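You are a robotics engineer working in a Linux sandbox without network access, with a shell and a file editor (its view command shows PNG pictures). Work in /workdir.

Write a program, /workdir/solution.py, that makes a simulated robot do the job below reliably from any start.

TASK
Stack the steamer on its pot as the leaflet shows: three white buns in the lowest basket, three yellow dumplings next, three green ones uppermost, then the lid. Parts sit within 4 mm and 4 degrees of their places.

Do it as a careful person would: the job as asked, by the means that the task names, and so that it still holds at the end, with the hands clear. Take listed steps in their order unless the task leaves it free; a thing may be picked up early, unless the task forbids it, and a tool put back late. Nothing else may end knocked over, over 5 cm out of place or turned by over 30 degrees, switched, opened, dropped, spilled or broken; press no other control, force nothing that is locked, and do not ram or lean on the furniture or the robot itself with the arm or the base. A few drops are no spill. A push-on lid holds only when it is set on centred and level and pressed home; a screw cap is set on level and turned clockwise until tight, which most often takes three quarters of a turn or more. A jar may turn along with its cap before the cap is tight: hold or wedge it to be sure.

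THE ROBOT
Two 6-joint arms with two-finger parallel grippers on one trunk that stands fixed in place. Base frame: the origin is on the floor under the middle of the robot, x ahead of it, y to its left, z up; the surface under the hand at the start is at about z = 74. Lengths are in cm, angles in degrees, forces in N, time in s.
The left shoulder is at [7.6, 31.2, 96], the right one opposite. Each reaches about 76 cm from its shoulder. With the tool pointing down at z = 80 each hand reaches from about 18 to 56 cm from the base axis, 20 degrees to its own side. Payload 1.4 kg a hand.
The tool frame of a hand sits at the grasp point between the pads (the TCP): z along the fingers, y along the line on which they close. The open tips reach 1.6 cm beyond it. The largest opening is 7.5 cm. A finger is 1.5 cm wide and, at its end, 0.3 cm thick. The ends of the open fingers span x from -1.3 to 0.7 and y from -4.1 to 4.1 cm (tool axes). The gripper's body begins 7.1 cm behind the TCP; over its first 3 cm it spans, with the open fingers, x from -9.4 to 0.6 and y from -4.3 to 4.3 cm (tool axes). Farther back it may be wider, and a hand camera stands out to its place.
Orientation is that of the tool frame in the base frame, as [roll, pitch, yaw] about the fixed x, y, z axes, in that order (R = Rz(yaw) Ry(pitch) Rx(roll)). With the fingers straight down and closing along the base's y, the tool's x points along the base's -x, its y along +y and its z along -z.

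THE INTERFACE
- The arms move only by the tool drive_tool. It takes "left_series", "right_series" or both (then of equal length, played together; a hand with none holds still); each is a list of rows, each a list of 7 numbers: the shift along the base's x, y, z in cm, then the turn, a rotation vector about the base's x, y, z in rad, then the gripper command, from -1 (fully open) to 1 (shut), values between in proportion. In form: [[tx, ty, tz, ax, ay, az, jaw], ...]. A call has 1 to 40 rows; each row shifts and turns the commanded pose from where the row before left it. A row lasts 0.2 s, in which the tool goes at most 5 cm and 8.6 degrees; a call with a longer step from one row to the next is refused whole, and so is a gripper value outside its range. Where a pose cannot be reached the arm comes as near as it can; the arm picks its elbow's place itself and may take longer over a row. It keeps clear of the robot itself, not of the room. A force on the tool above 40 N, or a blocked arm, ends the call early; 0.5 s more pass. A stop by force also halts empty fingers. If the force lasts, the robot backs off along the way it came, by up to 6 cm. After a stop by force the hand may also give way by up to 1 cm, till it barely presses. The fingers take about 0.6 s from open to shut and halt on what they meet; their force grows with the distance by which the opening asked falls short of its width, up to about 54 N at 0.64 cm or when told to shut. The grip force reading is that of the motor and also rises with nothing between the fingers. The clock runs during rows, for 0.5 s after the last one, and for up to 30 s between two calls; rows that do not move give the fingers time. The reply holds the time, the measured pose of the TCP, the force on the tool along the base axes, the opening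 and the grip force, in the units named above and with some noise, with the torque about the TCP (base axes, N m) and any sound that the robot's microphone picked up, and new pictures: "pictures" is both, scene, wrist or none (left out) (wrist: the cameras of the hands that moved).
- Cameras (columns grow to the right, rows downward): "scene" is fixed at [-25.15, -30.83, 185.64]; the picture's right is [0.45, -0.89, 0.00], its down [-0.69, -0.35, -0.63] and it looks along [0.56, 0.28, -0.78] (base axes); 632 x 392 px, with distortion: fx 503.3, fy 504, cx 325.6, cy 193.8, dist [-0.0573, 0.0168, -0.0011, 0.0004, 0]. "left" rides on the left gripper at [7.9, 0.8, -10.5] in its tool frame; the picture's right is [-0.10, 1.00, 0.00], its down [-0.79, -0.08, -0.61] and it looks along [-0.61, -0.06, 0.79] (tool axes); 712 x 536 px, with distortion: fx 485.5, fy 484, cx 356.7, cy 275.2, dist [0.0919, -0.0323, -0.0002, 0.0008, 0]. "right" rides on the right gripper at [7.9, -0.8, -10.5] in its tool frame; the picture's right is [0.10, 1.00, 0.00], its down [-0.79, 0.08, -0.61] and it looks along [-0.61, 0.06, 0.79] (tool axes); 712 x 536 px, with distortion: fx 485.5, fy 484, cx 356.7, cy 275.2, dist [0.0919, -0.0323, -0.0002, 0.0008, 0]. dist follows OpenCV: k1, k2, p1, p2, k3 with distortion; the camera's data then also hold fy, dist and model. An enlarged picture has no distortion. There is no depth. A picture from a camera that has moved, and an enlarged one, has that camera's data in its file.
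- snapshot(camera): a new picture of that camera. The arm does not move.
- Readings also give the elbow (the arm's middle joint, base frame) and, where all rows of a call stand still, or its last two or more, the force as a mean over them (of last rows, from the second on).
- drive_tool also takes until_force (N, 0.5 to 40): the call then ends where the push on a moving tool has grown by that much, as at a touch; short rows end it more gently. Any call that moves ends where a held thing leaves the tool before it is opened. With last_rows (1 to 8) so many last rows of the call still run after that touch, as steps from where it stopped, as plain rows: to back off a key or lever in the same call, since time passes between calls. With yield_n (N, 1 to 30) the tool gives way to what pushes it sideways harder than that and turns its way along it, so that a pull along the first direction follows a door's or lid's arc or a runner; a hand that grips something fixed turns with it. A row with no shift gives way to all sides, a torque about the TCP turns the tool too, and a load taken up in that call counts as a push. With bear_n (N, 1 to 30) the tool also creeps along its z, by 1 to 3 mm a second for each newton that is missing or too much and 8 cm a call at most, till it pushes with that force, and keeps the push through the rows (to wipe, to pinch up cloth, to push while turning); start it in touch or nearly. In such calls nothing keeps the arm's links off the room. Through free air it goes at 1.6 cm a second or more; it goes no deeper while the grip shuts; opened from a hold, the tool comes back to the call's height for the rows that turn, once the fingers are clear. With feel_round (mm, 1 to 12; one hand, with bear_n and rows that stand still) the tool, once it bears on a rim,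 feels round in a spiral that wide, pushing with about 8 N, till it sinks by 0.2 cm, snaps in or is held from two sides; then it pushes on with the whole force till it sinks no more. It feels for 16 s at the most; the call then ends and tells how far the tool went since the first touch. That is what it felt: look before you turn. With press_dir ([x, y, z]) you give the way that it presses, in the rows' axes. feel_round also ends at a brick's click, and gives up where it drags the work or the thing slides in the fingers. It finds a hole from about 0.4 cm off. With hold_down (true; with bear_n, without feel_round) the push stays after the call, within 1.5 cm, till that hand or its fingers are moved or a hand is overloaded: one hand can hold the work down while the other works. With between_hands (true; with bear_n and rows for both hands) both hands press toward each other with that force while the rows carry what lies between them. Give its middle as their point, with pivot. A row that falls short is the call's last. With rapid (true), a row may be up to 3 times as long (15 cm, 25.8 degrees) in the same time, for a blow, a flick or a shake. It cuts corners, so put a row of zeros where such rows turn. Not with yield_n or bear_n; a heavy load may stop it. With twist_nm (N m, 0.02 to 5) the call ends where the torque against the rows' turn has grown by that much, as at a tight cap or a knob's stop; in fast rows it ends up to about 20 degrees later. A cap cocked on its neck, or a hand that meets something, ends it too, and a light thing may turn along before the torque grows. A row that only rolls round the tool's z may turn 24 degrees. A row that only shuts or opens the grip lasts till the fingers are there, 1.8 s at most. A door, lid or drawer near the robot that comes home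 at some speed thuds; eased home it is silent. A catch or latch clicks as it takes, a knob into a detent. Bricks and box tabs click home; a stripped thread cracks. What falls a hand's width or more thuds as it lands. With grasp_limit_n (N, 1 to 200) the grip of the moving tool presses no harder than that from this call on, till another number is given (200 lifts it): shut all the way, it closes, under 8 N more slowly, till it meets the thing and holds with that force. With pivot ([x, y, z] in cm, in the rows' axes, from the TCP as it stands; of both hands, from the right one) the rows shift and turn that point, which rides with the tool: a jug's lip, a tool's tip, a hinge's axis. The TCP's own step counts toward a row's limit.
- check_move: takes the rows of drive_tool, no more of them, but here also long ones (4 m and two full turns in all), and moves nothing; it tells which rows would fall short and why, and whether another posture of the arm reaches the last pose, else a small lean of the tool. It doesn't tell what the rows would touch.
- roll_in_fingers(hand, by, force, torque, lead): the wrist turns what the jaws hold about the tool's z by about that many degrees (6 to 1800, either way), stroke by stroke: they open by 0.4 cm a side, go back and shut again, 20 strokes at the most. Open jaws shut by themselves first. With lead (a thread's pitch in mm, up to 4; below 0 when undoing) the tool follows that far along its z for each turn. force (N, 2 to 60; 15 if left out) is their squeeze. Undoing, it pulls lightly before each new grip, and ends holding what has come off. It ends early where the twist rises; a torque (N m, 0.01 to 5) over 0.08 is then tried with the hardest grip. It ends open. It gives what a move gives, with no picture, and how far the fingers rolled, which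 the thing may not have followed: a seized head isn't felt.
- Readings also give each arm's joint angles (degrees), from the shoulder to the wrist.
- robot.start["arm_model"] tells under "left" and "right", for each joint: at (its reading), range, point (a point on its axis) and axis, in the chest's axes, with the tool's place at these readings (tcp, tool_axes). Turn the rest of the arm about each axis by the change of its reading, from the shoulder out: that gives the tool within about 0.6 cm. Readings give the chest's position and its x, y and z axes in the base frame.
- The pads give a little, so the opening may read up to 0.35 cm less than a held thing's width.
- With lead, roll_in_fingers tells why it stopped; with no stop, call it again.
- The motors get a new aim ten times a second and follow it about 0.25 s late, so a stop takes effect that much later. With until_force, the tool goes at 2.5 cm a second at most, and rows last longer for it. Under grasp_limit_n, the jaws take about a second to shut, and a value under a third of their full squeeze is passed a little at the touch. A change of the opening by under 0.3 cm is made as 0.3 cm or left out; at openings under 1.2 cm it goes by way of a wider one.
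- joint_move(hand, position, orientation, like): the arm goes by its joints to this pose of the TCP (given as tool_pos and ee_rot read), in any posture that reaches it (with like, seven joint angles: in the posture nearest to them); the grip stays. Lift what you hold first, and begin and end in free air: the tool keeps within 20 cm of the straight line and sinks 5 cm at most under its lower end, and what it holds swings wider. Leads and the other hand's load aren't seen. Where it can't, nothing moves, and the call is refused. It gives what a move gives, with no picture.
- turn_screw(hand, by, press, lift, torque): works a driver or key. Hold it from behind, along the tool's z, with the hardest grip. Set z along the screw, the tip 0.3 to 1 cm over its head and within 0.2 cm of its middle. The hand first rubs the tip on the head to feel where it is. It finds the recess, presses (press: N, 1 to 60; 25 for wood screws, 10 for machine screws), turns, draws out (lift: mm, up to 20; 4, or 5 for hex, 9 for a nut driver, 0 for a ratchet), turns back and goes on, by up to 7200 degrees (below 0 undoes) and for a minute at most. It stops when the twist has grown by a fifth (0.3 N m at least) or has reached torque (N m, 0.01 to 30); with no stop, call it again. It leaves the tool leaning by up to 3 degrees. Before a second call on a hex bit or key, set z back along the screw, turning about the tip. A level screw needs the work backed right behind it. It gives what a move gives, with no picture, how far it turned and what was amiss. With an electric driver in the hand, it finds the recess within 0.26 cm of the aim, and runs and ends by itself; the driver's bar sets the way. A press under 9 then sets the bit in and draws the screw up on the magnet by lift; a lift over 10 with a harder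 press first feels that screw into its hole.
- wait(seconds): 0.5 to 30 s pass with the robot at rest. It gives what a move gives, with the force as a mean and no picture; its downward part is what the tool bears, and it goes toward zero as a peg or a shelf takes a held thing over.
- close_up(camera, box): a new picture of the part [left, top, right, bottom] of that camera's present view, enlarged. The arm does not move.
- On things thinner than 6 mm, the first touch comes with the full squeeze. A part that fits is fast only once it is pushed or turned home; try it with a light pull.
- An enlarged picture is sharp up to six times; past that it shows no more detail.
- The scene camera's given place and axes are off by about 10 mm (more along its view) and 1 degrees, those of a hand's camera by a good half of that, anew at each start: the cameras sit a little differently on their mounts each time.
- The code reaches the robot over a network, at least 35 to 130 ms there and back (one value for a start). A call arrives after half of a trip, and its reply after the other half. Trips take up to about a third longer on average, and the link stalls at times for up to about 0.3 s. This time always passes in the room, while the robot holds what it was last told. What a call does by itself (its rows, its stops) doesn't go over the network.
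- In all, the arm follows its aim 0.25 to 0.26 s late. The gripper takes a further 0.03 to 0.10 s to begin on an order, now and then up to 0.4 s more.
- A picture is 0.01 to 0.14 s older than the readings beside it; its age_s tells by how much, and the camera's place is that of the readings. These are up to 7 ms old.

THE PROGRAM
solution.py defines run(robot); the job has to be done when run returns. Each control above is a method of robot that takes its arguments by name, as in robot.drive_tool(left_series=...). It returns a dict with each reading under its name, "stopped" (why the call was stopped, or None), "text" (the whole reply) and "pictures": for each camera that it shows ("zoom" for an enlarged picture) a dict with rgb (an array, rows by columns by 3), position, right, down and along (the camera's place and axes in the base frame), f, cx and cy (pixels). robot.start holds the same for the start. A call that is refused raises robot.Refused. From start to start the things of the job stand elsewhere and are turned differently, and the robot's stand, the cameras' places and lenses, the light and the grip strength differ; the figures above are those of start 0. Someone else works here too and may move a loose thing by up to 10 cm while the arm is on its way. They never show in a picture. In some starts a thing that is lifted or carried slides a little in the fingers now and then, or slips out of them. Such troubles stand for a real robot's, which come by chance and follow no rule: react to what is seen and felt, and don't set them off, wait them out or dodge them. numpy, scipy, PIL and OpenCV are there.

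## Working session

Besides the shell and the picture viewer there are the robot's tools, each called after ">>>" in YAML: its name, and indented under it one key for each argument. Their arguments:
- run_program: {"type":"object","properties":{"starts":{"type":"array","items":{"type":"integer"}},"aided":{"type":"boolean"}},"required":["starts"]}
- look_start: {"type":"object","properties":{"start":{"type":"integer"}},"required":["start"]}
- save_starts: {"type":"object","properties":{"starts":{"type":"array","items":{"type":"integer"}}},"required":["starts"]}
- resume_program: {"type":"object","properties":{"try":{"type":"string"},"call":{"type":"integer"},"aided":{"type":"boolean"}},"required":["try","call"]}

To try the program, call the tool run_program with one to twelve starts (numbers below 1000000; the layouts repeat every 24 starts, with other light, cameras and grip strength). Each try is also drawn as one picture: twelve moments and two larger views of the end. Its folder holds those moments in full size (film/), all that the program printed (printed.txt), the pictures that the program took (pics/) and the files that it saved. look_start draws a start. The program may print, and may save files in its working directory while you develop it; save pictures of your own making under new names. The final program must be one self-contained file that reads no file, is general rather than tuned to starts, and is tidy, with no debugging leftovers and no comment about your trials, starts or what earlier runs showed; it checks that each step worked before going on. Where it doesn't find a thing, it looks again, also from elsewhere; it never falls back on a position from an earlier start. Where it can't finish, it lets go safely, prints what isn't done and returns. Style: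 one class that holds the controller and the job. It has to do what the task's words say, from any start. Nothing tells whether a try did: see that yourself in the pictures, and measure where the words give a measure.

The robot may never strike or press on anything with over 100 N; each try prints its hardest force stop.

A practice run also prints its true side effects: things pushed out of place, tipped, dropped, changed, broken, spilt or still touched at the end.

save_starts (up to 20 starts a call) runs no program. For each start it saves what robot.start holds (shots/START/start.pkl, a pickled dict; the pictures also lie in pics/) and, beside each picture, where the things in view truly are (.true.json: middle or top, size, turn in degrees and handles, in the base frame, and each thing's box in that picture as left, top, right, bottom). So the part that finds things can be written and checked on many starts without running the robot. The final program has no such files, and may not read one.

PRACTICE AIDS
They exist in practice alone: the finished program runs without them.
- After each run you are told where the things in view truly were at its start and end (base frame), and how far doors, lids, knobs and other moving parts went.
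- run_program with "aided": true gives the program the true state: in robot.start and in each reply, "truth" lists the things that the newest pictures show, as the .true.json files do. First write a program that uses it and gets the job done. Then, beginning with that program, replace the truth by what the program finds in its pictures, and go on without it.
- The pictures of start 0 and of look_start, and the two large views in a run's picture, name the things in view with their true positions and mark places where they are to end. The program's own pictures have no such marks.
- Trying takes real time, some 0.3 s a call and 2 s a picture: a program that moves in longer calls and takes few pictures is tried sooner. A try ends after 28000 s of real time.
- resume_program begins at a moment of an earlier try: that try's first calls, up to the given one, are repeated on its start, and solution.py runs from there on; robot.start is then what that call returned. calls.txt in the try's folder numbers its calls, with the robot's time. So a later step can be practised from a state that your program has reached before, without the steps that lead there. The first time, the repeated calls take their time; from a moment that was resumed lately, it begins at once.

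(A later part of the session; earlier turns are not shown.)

```bash
cd /workdir; cat src/f_job.py
```

```text
    # ------------------------------------------------------------ surveying
    def survey(self):
        """Look over the table from both sides, learn the arms' errors and find all parts."""
        views = []
        for hand in HANDS:
            self.drive(hand, [inverse(hand, tool_pose(*PARKED[hand]))[0]], 4.0)
        for hand in HANDS:
            for pose in SURVEY[hand]:
                self.drive(hand, [inverse(hand, tool_pose(*pose))[0]], 4.0)
                views.append(self.look(hand))
            self.drive(hand, [inverse(hand, tool_pose(*PARKED[hand]))[0]], 4.0)
        self.take_stock(views)
        self.take_pot(views if self.of_kind("pot") else self.seek("pot"))
        self.recover()
        self.find_board()
        self.homes = [(thing.kind, self.place(thing)) for thing in self.things if thing.kind != "pot"]

    def take_stock(self, views):
        now = self.posture
        for hand in HANDS:
            self.learn_fingertips([view for view in views if view.hand == hand])
        self.rough_in(views)
        self.covariance *= 3
        for hand in HANDS:
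            self.learn_fingertips([view for view in views if view.hand == hand])
        for view in views:
            self.enter(view)
        for kind, count in PARTS.items():
            self.discover(kind, views, count)
        for view in views:
            self.study(view)
        self.assume(now)

    def take_pot(self, views):
        """Make the pot that these views show the base of the stack."""
        self.base.thing, now = self.of_kind("pot")[0], self.posture
        self.handles = self.read_handles(views, self.base.thing)
        self.leaflet = frame(self.place(self.base.thing), self.handles * UP) @ frame((0, -LEAFLET_BEHIND, 0))
        self.assume(now)

    def of_kind(self, kind):
        return [thing for thing in self.things if thing.kind == kind]

    def lose(self, thing):
        """Strike off a thing that is not where it was thought to be."""
        self.last_places[thing.kind] = self.place(thing)
        self.things.remove(thing)
        for slot in (self.base, *self.slots):
            if slot.thing is thing:
                slot.thing = None

    def seek(self, kind):
        """Look for a missing part: round the place where it was, then all over the table. Returns the views."""
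        targets = [(np.array([x, y, TABLE]), np.inf) for x, y in SEARCH_PLACES]
        if kind in self.last_places:
            place = self.last_places.pop(kind)
            below = [self.place(t)[2] for t in self.things if norm((self.place(t) - place)[:2]) < WALL]
            targets[:0] = [(np.array([*place[:2], max(below, default=TABLE) + 2]), 16)] * 3
        views = []
        for target, reach in targets:
            last = views[-1].hand if views else None
            hand = min(HANDS, key=lambda name: norm(target - shoulder(name)) + 15 * (name == last))
            try:
                self.travel(hand, self.viewpoint(hand, target, 60, unlike=[view.pose[:3, 3] for view in views]))
            except Setback as setback:
                print(setback)
                continue
            views.append(self.look(hand))
            now = self.posture
            found = len(views) > 1 and self.discover(kind, views, PARTS[kind] - len(self.of_kind(kind)), target, reach)
            for view in views if found else ():
                self.study(view)
            self.assume(now)
            if found:
                return views
        raise Setback(f"a {kind} is not to be found")

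    # ------------------------------------------------------------ the leaflet
    def lay_out(self):
        """The leaflet's steps, each a list of slots to fill."""
        def slot(kind, below, offset=(0, 0, 0)):
            lift = 5.8 if kind in LAYERS else FOOT + 3.0
            self.slots.append(Record(kind=kind, below=below, offset=offset, lift=lift, thing=None, tries=0))
            return self.slots[-1]

        steps, below = [], self.base
        for kind in LAYERS:
            below = slot("basket", below)
            steps += [[below], [slot(kind, below, RING * level(angle)) for angle in (-90, 30, 150)]]
        return steps + [[slot("lid", below)]]

    def slot_places(self, slot):
        """Where a slot's part belongs, as told by the part below it and as told by the pot."""
        below = slot.below.thing
        middle = self.place(below) + (FLOOR if slot.kind in LAYERS else SHAPES[below.kind].height - FOOT) * UP
        turn = wrap(self.slat_bearing(below) - self.handles, 180) if below.kind == "basket" else 0
        bases = frame([middle, (*self.place(self.base.thing)[:2], middle[2])], np.outer(self.handles + np.r_[turn, 0], UP))
        return apply(bases, [slot.offset])[:, 0]

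    def slot_pose(self, slot):
        """The pose to aim at: between the two places, as far as the play of a seat allows."""
        near, far = self.slot_places(slot)
        return frame(near + unit(far - near) * min(0.5 * norm(far - near), 0.12), self.handles * UP)

    def misfit(self, slot):
        """How far a slot's part is off: sideways, in height, in tilt and in the turn of its slats."""
        pose = self.pose(slot.thing)
        off = pose[:3, 3] - self.slot_places(slot)
        turn = wrap(self.slat_bearing(slot.thing) - self.handles, 180) if slot.kind == "basket" else 0
        return np.array([norm(off[:, :2], axis=1).max(), abs(off[0, 2]), np.degrees(norm(pose[:2, 2])), abs(turn)])

    def is_right(self, slot):
        """Whether a placed part is to stay. The limits widen with each new try."""
        limits = np.array(SOFT_LIMITS if slot.kind in LAYERS else LIMITS)
        return (self.misfit(slot) < limits * (0.9 + 0.1 * slot.tries)).all()

    # ------------------------------------------------------------ picking and placing
    def lift_for(self, thing):
        """How far above its grip the hand must be to clear a thing, and the basket that it may lie in."""
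        within = any(norm((self.place(thing) - self.place(basket))[:2]) < WALL for basket in self.of_kind("basket"))
        return 5.8 if within and thing.kind in LAYERS else LIFT

    def confirm(self, hand, thing):
        """Look whether a thing and its loose neighbours are still where they were."""
        self.look(hand)
        for other in self.things:
            loose = other is thing or not (self.is_placed(other) or self.riders(other))
            if loose and other.misses and norm(self.place(other) - self.place(thing)) < 15:
                self.lose(other)
                raise Setback(f"a {other.kind} is no longer where it was")

    def inspect(self, thing, hands):
        """Measure how a thing lies in the hand, where it may have slid."""
        self.loosen(thing, CARRIED)
        seen = [thing in self.look(hand).seen for hand in hands]
        if thing.misses and not any(seen):
            raise Setback(f"the {thing.kind} is not seen in the {thing.hand} hand")

    def pick(self, thing, plan):
        hand, lift, hold = plan.hand, self.lift_for(thing), HOLDS[thing.kind]

        def goal(height):
            return self.over(hand, self.pose(thing) @ plan.grip, height)

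        self.open(hand, plan.opening)
        self.travel(hand, self.reach(hand, goal(lift)))
        thing.misses = 0
        self.confirm(hand, thing)
        self.settle(hand, goal(lift), ROUGH, tries=3)
        self.arms[hand].retreat = lift
        self.slide(hand, goal(0.9))
        self.confirm(hand, thing)
        self.settle(hand, goal(0), GRASPING, hovering=True)
        self.settle(hand, goal(0), GRASPING)
        if norm(step(self.tool(hand), goal(0))[:3]) > 0.6:
            raise Setback(f"the {hand} hand does not get to the {thing.kind}")
        width = self.close(hand, thing.kind)
        print("closed", thing.kind, width, step(self.tool(hand), goal(0)).round(2))  # DEV
        if abs(width - hold.width) > 0.45:
            self.open(hand, plan.opening)
            self.loosen(thing, NUDGED)
            raise Setback(f"the fingers missed the {thing.kind}")
        self.take_up(thing, plan)
        if thing.kind in LAYERS:
            self.look(hand)
        self.withdraw(hand)

    def take_up(self, thing, plan):
        """Hand a thing over to the fingers, which have drawn it to their middle."""
        arm = self.arms[plan.hand]
        for slot in self.slots:
            if slot.thing is thing:
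                slot.thing = None
        held = inv(self.tool(plan.hand)) @ self.pose(thing) @ plan.tipping
        held[1, 3] -= (held @ inv(plan.tipping) @ plan.grip)[1, 3]
        self.reset(thing, held, SLID if thing.kind == "basket" else (0.08, 0.05, 0.08, 2, 2), plan.hand)
        thing.slats_doubt += 4 ** 2
        arm.load = thing
        if thing.kind in LAYERS:
            depth = np.r_[0.06 * (inv(held) @ self.mount(plan.hand))[:3, 3], 0, 0, 0]
            self.forget(arm.errors["illusion"], np.diag(ARM_ERRORS["illusion"][1]) ** 2 + np.outer(depth, depth))

    def put(self, thing, slot, post):
        """Carry the held thing to its slot and let go there, while the other hand watches from its post."""
        hand, observer = thing.hand, OTHER[thing.hand]

        def goal(height):
            return self.over(hand, self.slot_pose(slot) @ setting @ inv(self.own_pose(thing)), height)

        def settle(height, tolerance, **options):
            return self.settle(hand, goal(height), tolerance, self.own_pose(thing)[:3, 3], **options)

        def lower(height):
            sunk = self.sunk(hand, frame(height * UP) @ goal(0), self.own_pose(thing)[:3, 3])
            self.drive(hand, [sunk], 0.3)

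        setting = self.plan_setting(thing, slot)
        for _ in range(3):
            self.travel(hand, self.reach(hand, goal(slot.lift + 0.5)))
            if abs(self.posture[observer].joints - post).max() > 5:
                self.travel(observer, post)
            self.inspect(thing, (hand, observer))
            if slot.below.thing.misses > 1:
                raise Setback(f"the {slot.below.kind} is no longer where it was")
            setting = self.plan_setting(thing, slot)
            if norm(step(self.tool(hand), goal(slot.lift))) < 10:
                break
        settle(slot.lift, ROUGH)
        self.arms[hand].retreat = slot.lift
        if thing.kind in LAYERS:
            self.slide(hand, goal(1.0))
            settle(0, AIMING, hovering=True)
            lower(0)
            settle(0, SETTING, tries=3)
        else:
            for _ in range(4):
                self.slide(hand, goal(FOOT + 0.8))
                self.inspect(thing, (observer,))
                setting = self.plan_setting(thing, slot)
                settle(0, SEATING, hovering=True)
                lower(-0.3)
                self.inspect(thing, (observer,))
                error = step(self.slot_pose(slot), self.pose(thing))
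                turn = wrap(self.slat_bearing(thing) - self.handles, 180) if thing.kind == "basket" else 0
                print("seated?", error.round(2), round(turn, 1))  # DEV
                if error[2] < 0.3 and norm(error[:2]) < 0.2 and abs(turn) < 1.5:
                    break
        self.release(hand, self.slot_pose(slot)[2, 3], slot)

    def release(self, hand, height, slot=None):
        """Let go of what a hand holds, which then rests at a height, and draw the hand away."""
        thing = self.arms[hand].load
        self.hand_over(thing, height, slot)
        self.open(hand, HOLDS[thing.kind].loose)
        self.withdraw(hand)

    def hand_over(self, thing, height, slot):
        self.leave(thing, height, (0.15, 0.15, 0.03, 0.5, 0.5) if thing.kind in LAYERS else (0.2, 0.2, 0.25, 2, 2))
        thing.slats_doubt += 2 ** 2
        if slot:
            slot.thing = thing
            slot.tries += 1
            self.loosen(slot.below.thing, (0.04, 0.04, 0, 0, 0))

    def withdraw(self, hand):
        """Take the hand up out of what it is in. Empty fingers are first drawn back along their length."""
        arm = self.arms[hand]
        height, arm.retreat = arm.retreat, 0
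        if height and arm.load:
            self.slide(hand, self.over(hand, self.tool(hand), height))
        elif height:
            back = self.tool(hand) @ frame((0, 0, -1.5))
            self.slide(hand, self.over(hand, back, 1.2), self.over(hand, back, height))

    def put_aside(self, hand):
        """Set what a hand holds down on a free place where such a part has stood."""
        thing = self.arms[hand].load
        homes = [place for kind, place in self.homes if (kind in LAYERS) == (thing.kind in LAYERS) and all(
            norm((self.place(other) - place)[:2]) > 0.97 * (SHAPES[other.kind].radius + SHAPES[thing.kind].radius)
            for other in self.things if other is not thing)]
        places = frame(np.reshape(homes, (-1, 1, 3)), np.outer(np.arange(0, 360, 10), UP)).reshape(-1, 4, 4)
        poses = frame(0.25 * UP) @ places @ inv(self.own_pose(thing))
        merits = self.rate(hand, poses, HOLDS[thing.kind].loose, LIFT)
        if not np.isfinite(merits).any():
            raise Setback(f"there is no place to set the {thing.kind} down")
        best = merits.argmax()
        self.travel(hand, self.reach(hand, self.over(hand, poses[best], LIFT)))
        self.arms[hand].retreat = LIFT
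        self.slide(hand, self.over(hand, poses[best], 0.8))
        self.settle(hand, poses[best], SETTING)
        self.release(hand, places[best, 2, 3])
        self.loosen(thing, NUDGED)

    # ------------------------------------------------------------ the job
    def choose(self, slot):
        """The part for a slot, and the plan for it. One that has strayed into the basket comes first."""
        free = [slot.thing] if slot.thing else [t for t in self.of_kind(slot.kind) if not self.is_placed(t)]
        strays = [thing for thing in free if norm((self.place(thing) - self.place(self.base.thing))[:2]) < WALL]
        options = []
        for thing in sorted(strays or free, key=lambda t: -self.place(t)[1]):
            plan = self.plan(thing, slot)
            options.append((plan.merit, thing, plan))
            print("plan", thing.kind, self.place(thing).round(1), plan.hand, round(plan.merit, 2), round(plan.opening, 1),  # DEV
                  "tilt", np.degrees(np.arccos(-plan.end[2, 2])).round(), "incline", np.degrees(np.arcsin(plan.end[2, 1])).round(), "lean", norm(step(np.eye(4), plan.tipping)[3:]).round(),  # DEV
                  "heads", bearing((self.pose(thing) @ plan.grip)[:3, 2]).round(), bearing(plan.end[:3, 2]).round())  # DEV
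            if plan.merit > 0.8:
                break
        merit, thing, plan = max(options, key=lambda option: option[0])
        if not np.isfinite(merit):
            raise Setback(f"no hold was found for a {slot.kind}")
        return thing, plan

    def fill(self, slot):
        self.recover()
        thing, plan = self.choose(slot)
        hand, observer = plan.hand, OTHER[plan.hand]
        busy = [self.solve(hand, self.over(hand, plan.end, height))[0] for height in (0, slot.lift + 0.5)]
        target = self.place(slot.below.thing) + 7 * UP
        post = self.viewpoint(observer, target, 22 if slot.kind in LAYERS else 50, busy)
        if abs(self.posture[observer].joints - post).max() > 5:
            self.travel(observer, post)
        self.pick(thing, plan)
        self.put(thing, slot, post)

    def review(self, slots):
        """Look at the parts of a step with both cameras, until each has been seen twice."""
        things = [slot.thing for slot in slots]
        target = np.mean([self.place(thing) for thing in things], 0) + 3 * UP
        hands = sorted(HANDS, key=lambda hand: norm(self.tool(hand)[:3, 3] - target))
        views = []
        for hand in hands * 2:
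            with suppress(Setback):
                steepness = 70 if slots[0].kind in LAYERS else 55
                self.travel(hand, self.viewpoint(hand, target, steepness, unlike=[view.pose[:3, 3] for view in views]))
                views.append(self.look(hand))
            sightings = [sum(thing in view.seen for view in views) for thing in things]
            if min(sightings) >= 2:
                break
        for slot in slots: print("reviewed", slot.kind, self.misfit(slot).round(2), sightings)  # DEV
        for thing, count in zip(things, sightings):
            if not count:
                if thing.misses:
                    self.lose(thing)
                raise Setback(f"the {thing.kind} is not seen at its place")

    def free_hands(self):
        for hand in HANDS:
            self.withdraw(hand)
            if self.arms[hand].load:
                self.put_aside(hand)

    def recover(self):
        """Get ready for a pick: the hands are free, and all parts are known."""
        self.free_hands()
        for thing in list(self.things):
            if thing.misses > 1 and not self.is_placed(thing) and not self.riders(thing):
                self.lose(thing)
        for kind, count in PARTS.items():
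            while len(self.of_kind(kind)) < count:
                views = self.seek(kind)
                if kind == "pot":
                    self.take_pot(views)

    def complete(self, slots):
        """Do one step of the leaflet, and mend it until it is right."""
        for _ in range(8 + 2 * len(slots)):
            try:
                for slot in slots:
                    if not slot.thing:
                        self.fill(slot)
                self.free_hands()
                self.review(slots)
                wrong = [slot for slot in slots if not self.is_right(slot)]
                if not wrong:
                    return
                for slot in wrong:
                    self.fill(slot)
            except Setback as setback:
                print(setback)
        raise Setback(f"the step with the {slots[0].kind} did not succeed")

    def run(self):
        steps = self.lay_out()
        try:
            self.survey()
            for slots in steps:
                self.complete(slots)
        except (Setback, self.robot.Refused) as trouble:
            print("Stopped:", trouble)
        try:
            self.free_hands()
            for hand in HANDS:
                self.travel(hand, inverse(hand, tool_pose(*PARKED[hand]))[0])
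        except (Setback, self.robot.Refused) as trouble:
            print("The hands are not parked:", trouble)
        undone = [slot.kind for slot in self.slots if not slot.thing or (self.misfit(slot) > TASK_LIMITS).any()]
        print("Not in place: " + ", ".join(undone) if undone else "The steamer is stacked.")


def run(robot):
    Steamer(robot).run()
```

```bash
cd /workdir; cat src/c_find.py src/e_move.py
```

```text
    # ------------------------------------------------------------ finding things
    def find_board(self):
        """The dumplings stand in two rows along the middle of their board."""
        places = np.array([self.place(thing)[:2] for thing in self.things if thing.kind in LAYERS], np.float32)
        centre, (first, second), angle = cv2.minAreaRect(places)
        self.board = frame((*centre, BOARD_TOP), (angle + 90 * (first < second)) * UP)

    def beyond_board(self, points):
        return (abs(apply(inv(self.board), points)[..., :2]) - BOARD_SIZE / 2).max(-1)

    def free_places(self, kind, centre=None, reach=np.inf):
        """Places where a part could stand: on the table, the board or the slats of an open basket."""
        x, y = grid(*(np.arange(*span, 0.35) for span in WORK_AREA))
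        places = np.c_[x, y, np.full(len(x), TABLE)]
        if centre is not None:
            places = places[norm(places[:, :2] - centre[:2], axis=1) < reach]
        if kind in LAYERS:
            places[:, 2] = BOARD_TOP if self.board is None else np.where(self.beyond_board(places) < 0, BOARD_TOP, TABLE)
        radius = SHAPES[kind].radius
        free = np.ones(len(places), bool)
        for thing in sorted(self.things, key=lambda t: self.place(t)[2]):
            apart = norm(places[:, :2] - self.place(thing)[:2], axis=1)
            free &= apart > 0.85 * (radius + SHAPES[thing.kind].radius)
            if kind in LAYERS and thing.kind == "basket":
                within = apart < WALL - 0.85 * radius
                places[within, 2] = self.place(thing)[2] + FLOOR
                free |= within
        return places[free]

    def search(self, kind, views, places):
        """How well a part at each of these places fits the views, by its colour and its outline."""
        shape = SHAPES[kind]
        spots = np.vstack([radius * level(np.arange(0, 360, 60.0)) + height * UP for radius, height in shape.spots])
        tinted, tint_count, edges, edge_count = np.zeros((4, len(places)))
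        in_range = []
        for view in views:
            points = apply(inv(view.pose), places[:, None] + spots)
            pixels = project(view, points)
            clear = (lookup(view.clear, pixels) > 0) & (points[..., 2] > 8) & (points[..., 2] < 55)
            tinted += (clear & lookup(view.tints[shape.tint], pixels)).sum(1)
            tint_count += clear.sum(1)
            in_range.append(clear.sum(1) >= 3)
        colour = tinted / np.maximum(tint_count, 6)
        cells = np.round(places / (6, 6, 0.5)) @ (1e6, 1e3, 1)
        for cell in np.unique(cells[colour > 0.4]):
            members = np.flatnonzero((cells == cell) & (colour > 0.4))
            for view, near in zip(views, in_range):
                some = members[near[members]]
                if len(some):
                    poses = inv(view.pose) @ frame(places[some])
                    points, tangents = self.visible(view, kind, inv(view.pose) @ frame(places[some].mean(0)))
                    every = 1 if kind in LAYERS else 3
                    total, shown = edge_score(view, view.coarse, poses, points[::every], tangents[::every])
                    edges[some] += total
                    edge_count[some] += shown
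        return edges / (edge_count + 8) * np.minimum(0.4 + 0.8 * colour, 1)

    def discover(self, kind, views, count, centre=None, reach=np.inf):
        """Add up to count parts of a kind that the views show, and return them."""
        places = self.free_places(kind, centre, reach)
        scores = self.search(kind, views, places)
        found = []
        for _ in range(count + 3):
            if len(found) == count or scores.max(initial=0) < 0.5:
                break
            place = places[scores.argmax()]
            before = self.state.copy(), self.covariance.copy()
            thing = self.add(kind, place)
            votes = []
            for view in views:
                self.enter(view)
                votes.append(self.match(view, thing))
            print("discover", kind, place, round(scores.max(), 2), votes.count(True), votes.count(False))  # DEV
            good = votes.count(True) > votes.count(False)
            if good:
                found.append(thing)
            else:
                self.things.remove(thing)
                self.state, self.covariance = before
            scores[norm(places - place, axis=1) < (1.7 * SHAPES[kind].radius if good else 1.2)] = 0
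        return found

    def read_slats(self, view, basket):
        """Learn the way in which a basket's slats run: along it, the shade of its floor changes least."""
        x, y = np.meshgrid(*[np.arange(-6.2, 6.21, 0.1)] * 2)
        pose = inv(self.camera(view.hand)) @ self.pose(basket)
        points = np.c_[x.ravel(), y.ravel(), np.full(x.size, FLOOR)]
        pixels = project(view, apply(pose, points))
        shown = self.unhidden(view, apply(self.pose(basket), points)) & (lookup(view.clear, pixels) > 0)
        shown = cv2.erode((shown.reshape(x.shape) & (np.hypot(x, y) < 6.2)).astype(np.float32), np.ones((7, 7)))
        if shown.sum() < 1200:
            return
        floor = cv2.remap(view.soft.mean(2), pixels.reshape(*x.shape, 2).astype(np.float32), None, cv2.INTER_LINEAR)
        usual = cv2.GaussianBlur(floor * shown, (0, 0), 5) / (cv2.GaussianBlur(shown, (0, 0), 5) + 1e-6)
        shade, points = (floor - usual)[shown > 0], points[shown.ravel() > 0]

        def explained(angle):
            strips = (points @ level(angle + 90) * 10 + 70).astype(int)
            return (np.bincount(strips, shade) ** 2 / (np.bincount(strips) + 3)).sum() / (shade @ shade + 1e-9)

        angles = max(np.arange(0, 180, 2.0), key=explained) + np.arange(-3, 3.1, 0.5)
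        shares = np.array([explained(angle) for angle in angles])
        weights = np.maximum(shares - 0.9 * shares.max(), 0) + 1e-9
        doubt = 0.5 + 1000 / shown.sum()
        view.slats = getattr(view, "slats", []) + [(basket, weights @ angles / weights.sum(), shares.max(), shown.sum())]  # DEV
        if shares.max() > 0.45:
            surprise = wrap(weights @ angles / weights.sum() - basket.slats, 180)
            gain = 1 / (1 + doubt / max(basket.slats_doubt, (surprise / 3) ** 2))
            basket.slats, basket.slats_doubt = basket.slats + gain * surprise, gain * doubt

    def slat_bearing(self, basket):
        return bearing(self.pose(basket)[:3, :3] @ level(basket.slats))

    def read_handles(self, views, pot):
        """The bearing of the pot's handles, taken so that the pot's back is away from the robot."""
        shares = np.linspace(0.1, 0.9, 4)[:, None, None]
        wire = (HANDLE[:-1] + shares * np.diff(HANDLE, axis=0)).reshape(-1, 2)
        wire = np.c_[np.vstack([wire, -wire]), np.full(2 * len(wire), HANDLE_HEIGHT)]
        tangents = np.tile(unit(np.pad(np.diff(HANDLE, axis=0), ((0, 0), (0, 1)))), (8, 1))
        angles = bearing(self.place(pot)) + np.arange(0, 180, 1.0)
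        scores = np.zeros(len(angles))
        for view in views:
            self.enter(view)
            if self.match(view, pot):
                for i, angle in enumerate(angles):
                    pose = inv(self.camera(view.hand)) @ frame(self.place(pot), angle * UP)
                    eye = inv(pose)[:3, 3]
                    keep = ~blocks("pot", wire, eye)
                    for side in (-1, 1):
                        edge = wire + side * HANDLE_WIRE * unit(np.cross(tangents, eye - wire))
                        scores[i] += edge_score(view, view.fine, pose[None], edge[keep], tangents[keep])[0][0]
        near = (scores.argmax() + np.arange(-3, 4)) % len(angles)
        weights = scores[near] - scores[near].min() + 1e-9
        return angles[scores.argmax()] + weights @ np.arange(-3, 4) / weights.sum()

    # ------------------------------------------------------------ moving
    def take_in(self, reply, hand=None, path=()):
        """Note a reply's readings. The slack in a joint's gear follows the way that it last went."""
        posture = {}
        for name in HANDS:
            joints, slack = self.read_joints(reply, name), self.posture[name].slack
            stops = [self.posture[name].joints, *(path[:-1] if name == hand else ()), joints]
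            for change in np.diff(stops, axis=0):
                slack = np.clip(slack - change / BACKLASH, -1, 1)
            posture[name] = Record(joints=joints, slack=slack, opening=reply[name + "_gripper_width"])
        self.assume(posture)

    def series(self, hand, rows):
        jaw = self.arms[hand].jaw
        return {hand + "_series": [[*row[:3].tolist(), *np.radians(row[3:]).tolist(), jaw] for row in rows]}

    def play(self, hand, rows, path=(), **options):
        """Send rows to a hand. Whatever ends them early is a setback."""
        for first in range(0, len(rows), 40):
            reply = self.robot.drive_tool(**self.series(hand, rows[first:first + 40]), **options)
            self.take_in(reply, hand, path)
            short = reply["stopped"] or "short by" in reply["text"]
            if short: print("SHORT", self.robot.n, reply["stopped"], [l for l in reply["text"].split("\n") if "short by" in l])  # DEV
            if self.has_lost_load(hand):
                thing, self.arms[hand].load = self.arms[hand].load, None
                self.realign(hand, reply)
                self.lose(thing)
                raise Setback(f"the {thing.kind} slipped out of the {hand} hand")
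            if short:
                self.realign(hand, reply)
                raise Setback(f"the {hand} hand was stopped")

    def realign(self, hand, reply):
        """After a call that ended early, give the arm a known aim again, at which it stays where it is."""
        joints = self.posture[hand].joints
        self.arms[hand].aim = joints + self.lag(hand, joints, np.zeros(6))
        pose = forward(hand, self.arms[hand].aim)
        angles = Rotation.from_matrix(pose[:3, :3]).as_euler("xyz", degrees=True)
        with suppress(self.robot.Refused):
            self.take_in(self.robot.joint_move(hand=hand, position=pose[:3, 3].tolist(), orientation=angles.tolist(),
                                               like=list(reply[hand + "_joint angles"])))

    def has_lost_load(self, hand):
        load = self.arms[hand].load
        return bool(load) and self.posture[hand].opening < 0.55 * HOLDS[load.kind].width

    def lag(self, hand, joints, way):
        """How far each joint's aim must lie beyond it for it to move that way (0: to stay put)."""
        arm = self.arms[hand]
        own, load = weight_torques(hand, joints), np.zeros(6)
        if arm.load:
            centre = apply(self.own_pose(arm.load), [2 * UP])[0]
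            load = weight_torques(hand, joints, [(6, centre, HOLDS[arm.load.kind].mass)])
        friction = FRICTION + DRAG * abs(own + load) + arm.extra_lag[(way > 0).astype(int), np.arange(6)]
        return way * friction - DROOP * own - GIVE * load

    def learn_lag(self, hand, way):
        """Explain where the joints that moved have stopped: by a drift of the commanded pose, else by friction."""
        arm, joints = self.arms[hand], self.posture[hand].joints
        surprise = abs(way) * np.clip(arm.aim - joints - self.lag(hand, joints, way), -3, 3)
        drifts = inv(step(forward(hand, arm.aim), forward(hand, arm.aim + 0.01 * np.eye(6))).T / 0.01) * DRIFT
        felt = drifts * abs(way)[:, None]
        drift = drifts @ felt.T @ np.linalg.solve(felt @ felt.T + 0.3 ** 2 * np.eye(6), surprise)
        arm.aim = arm.aim - drift
        arm.extra_lag[(way > 0).astype(int), np.arange(6)] += 0.25 * np.clip(way * (surprise - drift), -0.6, 0.6)

    def drive(self, hand, path, pace):
        """Follow joint waypoints at pace (cm a row). Each joint's aim leads it by its lag."""
        arm = self.arms[hand]
        start = joints = self.posture[hand].joints
        aims = [arm.aim]
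        for goal in path:
            way = np.sign(goal - joints) * (abs(goal - joints) > 0.03)
            if way.any():
                ahead, needed = aims[-1] - joints, self.lag(hand, goal, way)
                stuck = (abs(goal - joints) < 1) & (way * (ahead - needed) > 0) & (abs(ahead - needed) < 1.5)
                taut = joints + np.where(stuck, ahead, self.lag(hand, joints, 0.85 * way))
                aims += self.subdivide(hand, aims[-1], taut, 4.5, ease=False)
                aims += self.subdivide(hand, taut, goal + np.where(stuck, ahead, needed), pace, ease=True)
                start, joints = joints, goal
        if len(aims) > 1:
            poses = forward(hand, np.array(aims + aims[-1:]))
            arm.aim = aims[-1]
            self.play(hand, step(poses[:-1], poses[1:]), path)
            moved = self.posture[hand].joints - start
            self.learn_lag(hand, np.sign(moved) * (abs(moved) > (0.25 if len(path) == 1 else 1.5)))

    @staticmethod
    def subdivide(hand, start, end, pace, ease):
        """Aims from start to end, one a row."""
        shares = np.linspace(0, 1, 41)
        poses = forward(hand, start + shares[:, None] * (end - start))
        steps = step(poses[:-1], poses[1:])
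        rows = np.r_[0, np.cumsum(np.maximum(norm(steps[:, :3], axis=1), norm(steps[:, 3:], axis=1) / 1.8))] / pace
        times = np.linspace(0, 1, int(rows[-1] * (1.5 if ease else 1)) + 2)[1:]
        if ease:
            times = times ** 2 * (3 - 2 * times)
        return [start + share * (end - start) for share in np.interp(times * rows[-1], rows, shares)]

    def travel(self, hand, joints):
        """Go a long way. If the other arm is in the way and free, it is parked first."""
        try:
            path = self.route(hand, joints)
        except Setback:
            if self.arms[OTHER[hand]].load:
                raise
            self.park(OTHER[hand])
            path = self.route(hand, joints)
        self.drive(hand, path, 2.5 if self.arms[hand].load else 4.0)

    def park(self, hand):
        self.drive(hand, self.route(hand, inverse(hand, tool_pose(*PARKED[hand]))[0]), 4.0)

    def slide(self, hand, *poses):
        """Go a short way, slowly and straight."""
        self.drive(hand, self.solve(hand, np.array(poses))[0], 0.8)

    def sunk(self, hand, goal, point):
        """The joints at which the shoulder alone has lowered a point of the tool to the height of its goal."""
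        joints = self.posture[hand].joints
        for _ in range(2):
            heights = apply(self.tool(hand, joints=joints + np.outer((0, 1), SHOULDER_LIFT)), [point])[:, 0, 2]
            joints = joints + SHOULDER_LIFT * (apply(goal, [point])[0, 2] - heights[0]) / (heights[1] - heights[0])
        return joints

    def settle(self, hand, goal, tolerance, point=(0, 0, 0), tries=6, hovering=False):
        """Trim a point of the tool onto its goal, or, hovering, to where the shoulder will lower it onto it.

        Shoulder and elbow move in jerks, so they are used last.
        """
        for _ in range(tries):
            joints = self.sunk(hand, goal, point) if hovering else self.posture[hand].joints
            poses = self.tool(hand, joints=joints + 0.1 * np.eye(7, 6, -1)) @ frame(point)
            error = step(poses[0], goal @ frame(point)) / tolerance
            if abs(error).max() < 1:
                return True
            for used in ((1, hovering, 0, 1, 1, 1), (1, 1, 0, 1, 1, 1), (1, 1, 1, 1, 1, 1)):
                slopes = step(poses[0], poses[1:]).T / 0.1 / np.array(tolerance)[:, None] * used
                change = np.linalg.solve(slopes.T @ slopes + 0.05 * np.eye(6), slopes.T @ error)
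                if abs(error - slopes @ change).max() < 0.7:
                    break
            change[abs(slopes * change).max(0) < 0.3] = 0
            change *= min(1, 5 / (abs(change).max() + 1e-9))
            if hovering and abs(change[1]) < 0.4:
                change[1] = 0
            self.drive(hand, [self.posture[hand].joints + change], 0.6)
        return False

    def open(self, hand, opening):
        self.arms[hand].jaw = max(1 - 2 * opening / FULL_OPENING, -1.0)
        self.arms[hand].load = None
        self.play(hand, np.zeros((3, 6)))

    def close(self, hand, kind):
        """Shut the fingers with a limited force, on a soft thing from close by. Returns the width at which they halt."""
        if kind in LAYERS:
            self.open(hand, HOLDS[kind].loose)
        self.arms[hand].jaw = 1.0
        for _ in range(6):
            before = self.posture[hand].opening
            self.play(hand, np.zeros((1, 6)), grasp_limit_n=HOLDS[kind].force)
            if before - self.posture[hand].opening < 0.04:
                break
        return self.posture[hand].opening

    def look(self, hand):
        self.take_in(self.robot.wait(seconds=0.5))
        return self.study(self.develop(hand, self.robot.snapshot(camera=hand)["pictures"][hand]))
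```

```bash
cd /workdir; cat src/d_plan.py src/z_dev.py
```

```text
    # ------------------------------------------------------------ planning
    def solve(self, hand, poses):
        """The joint readings at which the tool truly has these poses, and the room to the limits."""
        aim = poses
        for _ in range(4):
            joints, room = inverse(hand, aim)
            aim = poses @ inv(self.tool(hand, joints=joints)) @ forward(hand, joints)
        return joints, room

    def reach(self, hand, pose):
        joints, room = self.solve(hand, pose)
        if room < -0.25:
            raise Setback(f"the {hand} hand does not reach {pose[:3, 3].round(1)}")
        return joints

    def over(self, hand, pose, height):
        """Tool poses a height above others, tipped up as far as the arm's stretch needs."""
        lacking = 0.8 - self.solve(hand, above(hand, pose, height))[1] if height else 0
        return above(hand, pose, height, np.clip(5 * lacking, 0, 3 * height))

    def arm_balls(self, hand, joints):
        """Balls that cover an arm with its fingers and its load."""
        centres, radii = self.bulk(hand, joints)
        points = [(x, y, z) for x, z in ((0, 0), (-1, -3), (-1, -6), (-4, -5)) for y in (-3, 0, 3)]
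        load = self.arms[hand].load
        if load:
            points = np.vstack([points, apply(self.own_pose(load), surface(load.kind)[::2])])
        return np.vstack([centres, apply(self.tool(hand, joints=joints), points)]), np.r_[radii, [1.8] * len(points)]

    def clearance(self, hand, joints, opening, skip=None, load=None, other=()):
        """For each row of joints, the least gap between the arm and the room.

        skip is a thing to leave out, load one that rides in the hand, other rows of the other arm's joints.
        """
        points = np.vstack([finger(side, opening) for side in (-1, 1)])
        if load:
            points = np.vstack([points, apply(self.own_pose(load), surface(load.kind))])
        centres, radii = self.bulk(hand, joints)
        radii = np.r_[np.zeros(len(points)), radii + 0.2]
        points = np.concatenate([apply(self.tool(hand, joints=joints), points), centres], 1)
        height = points[..., 2]
        gaps = np.minimum(height - TABLE, np.maximum(points[..., 0] - TRUNK_FRONT, height - TRUNK_TOP))
        if self.board is not None:
            gaps = np.minimum(gaps, np.maximum(self.beyond_board(points), height - BOARD_TOP))
        if self.leaflet is not None:
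            local = apply(inv(self.leaflet), points)
            before = local[..., 1] + LEAFLET_LEAN * local[..., 2]
            gaps = np.minimum(gaps, np.max([before, height - LEAFLET_TOP, abs(local[..., 0]) - 32], 0))
        for thing in self.things:
            if thing is not skip and not thing.hand:
                near = abs(points - self.place(thing)).max(-1) < SHAPES[thing.kind].radius + 9
                gaps[near] = np.minimum(gaps[near], distance(thing.kind, apply(inv(self.pose(thing)), points[near])))
        balls = [(centres, sizes + ARM_MARGIN) for centres, sizes in (self.arm_balls(OTHER[hand], j) for j in other)]
        if self.base.thing:
            wire = np.c_[np.vstack([HANDLE, -HANDLE]), np.full(2 * len(HANDLE), HANDLE_HEIGHT)]
            balls.append((apply(frame(self.place(self.base.thing), self.handles * UP), wire), np.full(len(wire), 0.8)))
        for centres, sizes in balls:
            near = np.all((points > centres.min(0) - 12) & (points < centres.max(0) + 12), -1)
            gaps[near] = np.minimum(gaps[near], (cdist(points[near], centres) - sizes).min(1))
        return (gaps - radii).min(1)

    def rate(self, hand, poses, opening, lift, skip=None):
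        """How good tool poses are to come down to from lift above: by their gaps and by the arm's room."""
        gap, room = np.full((2, len(poses)), np.inf)
        some = np.flatnonzero(inverse(hand, poses)[1] > -4)
        for share in (0, 0.3, 1):
            for rows in np.array_split(some, len(some) // 400 + 1) if len(some) else ():
                joints, spare = self.solve(hand, self.over(hand, poses[rows], share * lift))
                room[rows] = np.minimum(room[rows], spare)
                if (spare > 0).any():
                    rows, joints = rows[spare > 0], joints[spare > 0]
                    gap[rows] = np.minimum(gap[rows], self.clearance(hand, joints, opening, skip))
            some = some[(room[some] > 0) & (gap[some] > -0.1)]
        merit = np.full(len(poses), -np.inf)
        merit[some] = np.interp(gap[some], (-0.1, 0.5, 2), (-0.6, 0.7, 1.4)) + 0.25 * np.minimum(room[some], 1.2)
        return merit

    def rate_slot(self, hand, slot, poses, skip=None):
        """Rate tool poses at a slot, each at its best height for letting go: (merits, heights)."""
        drops = np.array(DROPS if slot.kind in LAYERS else [0])
        opening = HOLDS[slot.kind].loose
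        merits = np.array([self.rate(hand, frame(drop * UP) @ poses, opening, slot.lift, skip) - 0.9 * drop
                           for drop in drops])
        return merits.max(0), drops[merits.argmax(0)]

    def plan_round(self, hand, thing, slot):
        """The best hold of a dumpling or the lid. It keeps its tilt and roll, but may be turned on the way.

        A roll lifts one finger over the rim of the basket.
        """
        headings, loose = np.arange(0, 360, 6.0), HOLDS[thing.kind].loose
        tilt, roll = grid(np.arange(18, 62, 3.0), np.arange(-24, 25, 8.0) if thing.kind in LAYERS else [0])
        grips = body_grip(thing.kind, headings, tilt[:, None], roll[:, None])
        put = self.rate_slot(hand, slot, (self.slot_pose(slot) @ grips).reshape(-1, 4, 4), thing)[0]
        put = put.reshape(len(tilt), -1) - (0.03 if thing.kind == "shumai" else 0.008) * abs(roll[:, None])
        some = np.argsort(-put.max(1))[:30]
        grips, put, tilt = grips[some], put[some], tilt[some]
        plans = []
        for opening, bonus in ((loose + 1.8, 0.1), (loose + 0.9, 0), (loose + 0.2, -0.3)):
            pick = self.rate(hand, (self.pose(thing) @ grips).reshape(-1, 4, 4), opening, self.lift_for(thing), thing)
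            pick = pick.reshape(put.shape) + bonus
            merit = np.minimum(pick.max(1), put.max(1)) + 0.3 * (pick.max(1) + put.max(1)) - 0.004 * tilt
            i = merit.argmax()
            plans.append(Record(hand=hand, merit=merit[i], opening=opening, grip=grips[i, pick[i].argmax()],
                                tipping=np.eye(4), end=self.slot_pose(slot) @ grips[i, put[i].argmax()]))
        return max(plans, key=lambda plan: plan.merit)

    def plan_basket(self, hand, thing, slot):
        """The best hold of a basket's wall, from which its slats can be turned along the pot's handles.

        A far basket is pinched with the hand leaning toward the robot, which tips it up into the hold.
        """
        heading, tilt, side = grid(np.arange(0, 360, 6.0), np.arange(12, 62, 4.0), (-1, 1))
        grips = wall_grip(heading, tilt, side)
        slats = self.handles + wrap(self.slat_bearing(thing) - self.handles, 180) - bearing(self.pose(thing)[:3, 0])
        ends = self.slot_pose(slot) @ spin(2, -slats) @ grips
        fits = self.rate_slot(hand, slot, ends, thing)[0].reshape(60, -1)
        rows = np.arange(60)
        choices = np.array([fits[(rows + k) % 60] - 0.1 * abs(wrap(k, 30)) - (k % 30 > 0) - (k > 0) for k in rows])
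        put, turns = choices.max(0).ravel(), 6.0 * choices.argmax(0).ravel()
        plans = []
        for lean in (0, 8, 16, 24, 32, 40):
            pivot = frame(grips[:, :3, 3])
            tipping = pivot @ frame(turn=-lean * side[:, None] * level(heading)) @ inv(pivot)
            pick = np.full(len(put), -np.inf)
            some = np.isfinite(put)
            pick[some] = self.rate(hand, self.pose(thing) @ (tipping @ grips)[some], 4.0, self.lift_for(thing))
            merit = np.minimum(pick, put) + 0.3 * (pick + put) - 0.03 * lean - 0.006 * tilt
            i = merit.argmax()
            plans.append(Record(hand=hand, merit=merit[i], opening=4.0, grip=tipping[i] @ grips[i], tipping=tipping[i],
                                end=self.slot_pose(slot) @ spin(2, turns[i] - slats) @ grips[i]))
            if merit[i] > 1.8:
                break
        return max(plans, key=lambda plan: plan.merit)

    def plan(self, thing, slot):
        """The best plan of both hands; the nearer one is preferred."""
        planner = self.plan_basket if thing.kind == "basket" else self.plan_round
        plans = [planner(hand, thing, slot) for hand in HANDS]
        return max(plans, key=lambda plan: plan.merit - 0.02 * norm(self.place(thing) - shoulder(plan.hand)))

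    def plan_setting(self, thing, slot):
        """The best pose, relative to its slot, in which to let go of a held thing. A dumpling may be tipped."""
        turns = np.arange(0, 360, 3.0)
        cost = 0.002 * abs(wrap(self.handles + turns - bearing(self.pose(thing)[:3, 0])))
        if thing.kind == "basket":
            cost = 0.03 * abs(wrap(turns, 180)) + 2 * (abs(wrap(turns, 180)) > 1)
            turns = turns - thing.slats
        tips = [np.eye(4), *frame(0.15 * UP, 6 * level(np.arange(0, 360, 60)))] if thing.kind in LAYERS else [np.eye(4)]
        best = (-np.inf, None)
        for i, tip in enumerate(tips):
            settings = spin(2, turns) @ tip
            poses = self.slot_pose(slot) @ settings @ inv(self.own_pose(thing))
            merits, drops = self.rate_slot(thing.hand, slot, poses)
            merits -= cost + 0.4 * (i > 0)
            k = merits.argmax()
            best = max(best, (merits[k], frame(drops[k] * UP) @ settings[k]), key=lambda choice: choice[0])
            if best[0] > 0.6:
                break
        print("   setting merit %.2f" % best[0], best[1] is not None and step(np.eye(4), best[1]).round(2), "held", step(np.eye(4), self.own_pose(thing)).round(2))  # DEV
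        if best[1] is None:
            raise Setback(f"the {thing.kind} cannot be set down as it is held")
        return best[1]

    def route(self, hand, goal):
        """Joint waypoints to a goal: straight if that is clear, else over the lowest clear arc."""
        start = self.posture[hand].joints

        def gaps(rows):
            return self.clearance(hand, rows, self.posture[hand].opening, load=self.arms[hand].load,
                                  other=[self.posture[OTHER[hand]].joints])

        def raised(joints, height, back):
            pose = forward(hand, joints)
            place = pose[:3, 3] - back * level(joints[0]) + max(height - pose[2, 3], 0) * UP
            poses = frame(place, -np.outer(np.arange(0, 42, 3), level(joints[0] + 90))) @ frame(-pose[:3, 3]) @ pose
            options, room = inverse(hand, poses)
            return options[np.argmax(room > 0.2)] if (room > 0.2).any() else joints

        ends, at_ends = forward(hand, np.array([start, goal]))[:, :3, 3], gaps(np.array([start, goal]))
        if at_ends[1] < 0:
            raise Setback(f"no room for the {hand} hand at {ends[1].round(1)}")
        arcs = sorted(((rise, *backs) for rise in (-9, 0, 2, 4, 7, 11, 16, 22) for backs in
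                       ((0, 0), (0, 7), (7, 0), (7, 7), (14, 14))), key=lambda arc: arc[0] + 0.4 * sum(arc[1:]))
        fair = []
        for rise, first, last in arcs:
            height = ends[:, 2].max() + rise if rise >= 0 else 0
            path = np.array([start, raised(start, height, first), raised(goal, height, last), goal])
            rows = np.vstack([np.linspace(a, b, int(abs(b - a).max() / 1.2) + 2) for a, b in zip(path, path[1:])])
            away = norm(forward(hand, rows)[:, None, :3, 3] - ends, axis=2)
            wanted, found = np.minimum((at_ends - 0.25 + 0.2 * away).min(1), 2.2), gaps(rows)
            spare = (found - wanted).min()
            if spare >= 0 and self.is_allowed(hand, rows):
                print("   route", hand[0], rise, first, last, "ends", at_ends.round(1), "least %.1f" % found.min())  # DEV
                return path[1:]
            if spare < 0 and (found > np.minimum(wanted, 1.2) - 0.2).all():
                fair.append((spare, path, rows))
        for _, path, rows in sorted(fair, key=lambda choice: -choice[0])[:3]:
            if self.is_allowed(hand, rows):
                print("   route fair", hand[0], round(_, 2), "ends", at_ends.round(1), "least %.1f" % gaps(rows).min())  # DEV
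                return path[1:]
        raise Setback(f"no clear way for the {hand} hand")

    def is_allowed(self, hand, joints):
        """Whether the robot itself would let the tool follow these rows of joints."""
        joints = joints[np.linspace(0, len(joints) - 1, 30).astype(int)]
        poses = forward(hand, np.vstack([self.arms[hand].aim, joints[1:]]))
        text = self.robot.check_move(**self.series(hand, step(poses[:-1], poses[1:])))["text"]
        if "short by" in text: print("CHECK", text[:300])  # DEV
        return "short by" not in text

    def viewpoint(self, hand, target, steepness, busy=(), unlike=()):
        """Joints from which a hand's camera has a good view of a place, clear of the other arm's poses."""
        heading, slant, span, roll = grid(bearing(target - shoulder(hand)) + np.arange(-72, 73, 12.0),
                                          steepness + np.arange(-35, 15, 7.0), (25, 29, 33, 38, 44),
                                          np.arange(-120, 121, 30.0))
        sights = tool_pose(target, heading, 90 - slant) @ frame(-np.outer(span, UP), np.outer(roll, UP))
        lens, poses = sights[:, :3, 3], sights @ spin(1, VIEW_LEAD) @ frame(-self.mount(hand)[:3, 3])
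        joints, room = self.solve(hand, poses)
        merit = (-abs(slant - steepness) / 8 - abs(span - 28) / 8 - abs(joints[:, 4:]).sum(1) / 200
                 - abs(joints - self.posture[hand].joints).max(1) / 200)
        for used in unlike:
            merit -= 3 * (norm(lens - used, axis=1) < 12)
        some = np.flatnonzero((room > 0.8) & (poses[:, 2, 3] > TABLE + 12) & (slant > 10))
        some = some[np.argsort(-merit[some])[:600]]
        if len(some):
            other = [self.posture[OTHER[hand]].joints, *busy]
            merit = merit[some] + 3 * np.minimum(self.clearance(hand, joints[some], FULL_OPENING, other=other) - 3, 0)
            for row in busy or other:
                centres, radii = self.arm_balls(OTHER[hand], row)
                for spot in target + 6 * level(np.arange(0, 360, 45.0)):
                    along = np.maximum(unit(lens[some] - spot) @ (centres - spot).T, 0)
                    hit = (norm(centres - spot, axis=1) ** 2 - along ** 2 < radii ** 2).any(1)
                    merit -= 0.4 * hit / max(len(busy), 1)
            k = some[merit.argmax()]; print("   viewpoint", hand[0], "merit %.1f" % merit.max(), "heading %.0f" % heading[k], "slant", slant[k], "span", span[k], "roll", roll[k])  # DEV
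            if merit.max() > -7:
                return joints[some[merit.argmax()]]
        raise Setback(f"the {hand} camera has no view of {target.round(1)}")



# ======================================================================== DEV
import pickle, time, traceback
np.set_printoptions(precision=2, suppress=True, linewidth=190)
KIND = {'steamer pot': 'pot', 'steamer basket': 'basket', 'steamer lid': 'lid', 'pork bun': 'bun', 'shumai dumpling': 'shumai', 'cabbage dumpling': 'green'}
LOG = open('dev.log', 'w')
def log(*a):
    print(*a, file=LOG, flush=True)
_print = print
def print(*a, **k):
    _print(*a, **{'file': LOG, 'flush': True, **k})
def overlay(v):
    im = v.rgb[..., ::-1].copy()
    cs, _ = cv2.findContours(v.clear, cv2.RETR_LIST, cv2.CHAIN_APPROX_SIMPLE); cv2.drawContours(im, cs, -1, (255, 128, 0), 1)
    for th, sup, odd, n, px, f in getattr(v, 'log', []):
        for u, k in zip(px, f): cv2.circle(im, tuple((u * 16).astype(int).tolist()), 14, (0, 0, 255) if k else (255, 0, 255), -1, cv2.LINE_AA, 4)
        cv2.putText(im, '%s %.2f %.0f' % (th.kind[:2], sup, odd), tuple((px.mean(0) - (35, 0)).astype(int).tolist()), 0, .5, (255, 0, 0) if sup > .55 and odd < 40 else (0, 255, 255), 2)
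    return im
EV = []
def pack(S, x):
    if isinstance(x, list): return [pack(S, y) for y in x]
    if isinstance(x, dict): return {k: pack(S, y) for k, y in x.items()}
    if isinstance(x, Record):
        if hasattr(x, 'soft'): return ('view', x.n)
        if hasattr(x, 'part'): return ('thing', x.id)
        if hasattr(x, 'below'): return ('slot', [i for i, o in enumerate(S.slots) if o is x][0])
        return ('record', dict(x.__dict__))
    return x
def op(name):
    def method(self, *a):
        self.depth += 1; packed = [pack(self, x) for x in a] if self.depth == 1 else None
        try: return getattr(Show, name)(self, *a)
        finally:
            self.depth -= 1
            if not self.depth: EV.append(('op', self.robot.n, name, packed, None if name == 'assume' else {t.id: (t.kind, self.place(t), t.hand) for t in self.things}))
    return method
class Spy:
    def __init__(s, robot):
        s.r = robot; s.start = robot.start; s.Refused = robot.Refused; s.n = 0; s.truth = None; s.clock = 0; s.last = robot.start
    def __getattr__(s, name):
        def call(**k):
            r = getattr(s.r, name)(**k); s.n += 1
            if name == 'snapshot': s.truth = r.get('truth')
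            if r.get('truth'): EV.append(('truth', s.n, name, [(KIND.get(t['name'], t['name']), *t['centre'], t.get('yaw', 0), t.get('tilt', 0)) for t in r['truth']]))
            if 'left_grip_force' in r: EV.append(('feel', s.n, r['clock'], {h: (r[h + '_gripper_width'], r[h + '_grip_force'], *r[h + '_wrist_force']) for h in HANDS}))
            if r.get('stopped') or 'heard' in r.get('text', '').lower() or 'sound' in r.get('text', '').lower(): print('EVENT', s.n, r.get('stopped'), [l for l in r['text'].split('\n') if 'sound' in l.lower() or 'heard' in l.lower()])
            if 'clock' in r: s.clock = r['clock']; s.last = r
            return r
        return call
class Show(Steamer):
    shots = 0; moves = []; depth = 0; ids = 0
    def add(self, *a):
        t = super().add(*a); self.ids += 1; t.id = self.ids; return t
    pot = property(lambda self: self.base.thing)
    def develop(self, hand, picture):
        v = super().develop(hand, picture); v.rgb = np.asarray(picture['rgb']); v.truth = self.robot.truth; v.n = self.robot.n
        EV.append(('view', v.n, hand, {k: x for k, x in picture.items() if k != 'rgb'})); return v
    def true_of(self, v, th):
        c = [t for t in v.truth or [] if KIND.get(t['name']) == th.kind]
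        mid = apply(self.pose(th), [(0, 0, SHAPES[th.kind].height / 2)])[0]
        if not c: return None, mid
        t = min(c, key=lambda t: norm(np.array(t['centre']) - mid - getattr(self, 'gauge', 0)))
        return (t if norm(np.array(t['centre']) - mid) < 6 else None), mid
    def study(self, v):
        v.log = []
        super().study(v)
        if self.pot is not None:
            im = overlay(v); cv2.imwrite('v%03d.jpg' % v.n, im, [cv2.IMWRITE_JPEG_QUALITY, 85])
            s = []
            t, mid = self.true_of(v, self.pot)
            if t: self.gauge = np.array(t['centre']) - mid
            for th, sup, odd, n, px, f in v.log:
                x = '%s%s %.2f/%.0f' % (th.kind[:2], '*' if th.hand else '', sup, odd) + ('' if any(th is o for o in v.seen) else ' MISS')
                t, mid = self.true_of(v, th)
                if t and (th.hand or norm(mid[:2] - self.place(self.pot)[:2]) < 8 or norm(mid - self.tool(v.hand)[:3, 3]) < 10):
                    x += ' e%s tl%.0f/%s' % ((mid + getattr(self, 'gauge', 0) - t['centre']).round(2), np.degrees(np.arccos(min(1, self.pose(th)[2, 2]))), t['tilt'])
                    s.append(x)
                elif 'MISS' in x or not v.truth and th.hand: s.append(x)
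            for b, ang, share, cnt in getattr(v, 'slats', []):
                t, mid = self.true_of(v, b)
                rd = bearing(self.pose(b)[:3, :3] @ level(ang))
                s.append('sl%s %.1f sh%.2f n%d est %.1f' % ('*' if b.hand else '', wrap(rd - (t['yaw'] if t else self.handles), 180), share, cnt, wrap(self.slat_bearing(b) - (t['yaw'] if t else self.handles), 180)))
            v.slats = []
            print('   look', v.n, v.hand[0], 't%.0f' % self.robot.clock, len(v.seen), '|', ' | '.join(s))
        return v
    def drive(self, hand, path, pace):
        q0 = self.posture[hand].joints; a0 = self.arms[hand].aim
        super().drive(hand, path, pace)
        self.moves.append(dict(hand=hand, q0=q0, a0=a0, path=np.array(path), q=self.posture[hand].joints, aim=self.arms[hand].aim, n=self.robot.n, load=self.arms[hand].load and self.arms[hand].load.kind, held=self.arms[hand].load and self.own_pose(self.arms[hand].load)))
    def settle(self, hand, goal, tolerance, point=(0, 0, 0), **k):
        def err(): return step(self.tool(hand, joints=self.sunk(hand, goal, point) if k.get('hovering') else None) @ frame(point), goal @ frame(point))
        n = self.robot.n; e0 = err()
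        ok = super().settle(hand, goal, tolerance, point, **k)
        print('   settle' + 'H' * k.get('hovering', 0), self.robot.n, ok, self.robot.n - n, e0, '->', err())
        return ok
    def take_pot(self, views):
        super().take_pot(views); print('handles %.1f' % self.handles)
class Dev(Show):
    def is_right(self, slot):
        return super().is_right(slot) or NO_MENDING
NO_MENDING = True
for name in ('assume', 'study', 'take_stock', 'take_pot', 'find_board', 'discover', 'take_up', 'hand_over', 'loosen', 'lose'): setattr(Dev, name, op(name))
def run(robot):
    S = Dev(Spy(robot)); t0 = time.process_time()
    try:
        EXPERIMENT(S) if 'EXPERIMENT' in globals() else S.run()
    except Exception:
        print(traceback.format_exc()); _print(traceback.format_exc()[-600:])
    pickle.dump(S.moves, open('moves.pkl', 'wb'))
    start = {k: x for k, x in robot.start.items() if k != 'pictures'}; start['pictures'] = {c: {k: x for k, x in p.items() if k != 'rgb'} for c, p in robot.start['pictures'].items()}
    pickle.dump((start, EV), open('events.pkl', 'wb'))
    print('END', S.robot.n, S.robot.clock)
    _print('calls', S.robot.n, 'clock', S.robot.clock, 'cpu %.0f' % (time.process_time() - t0))
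```

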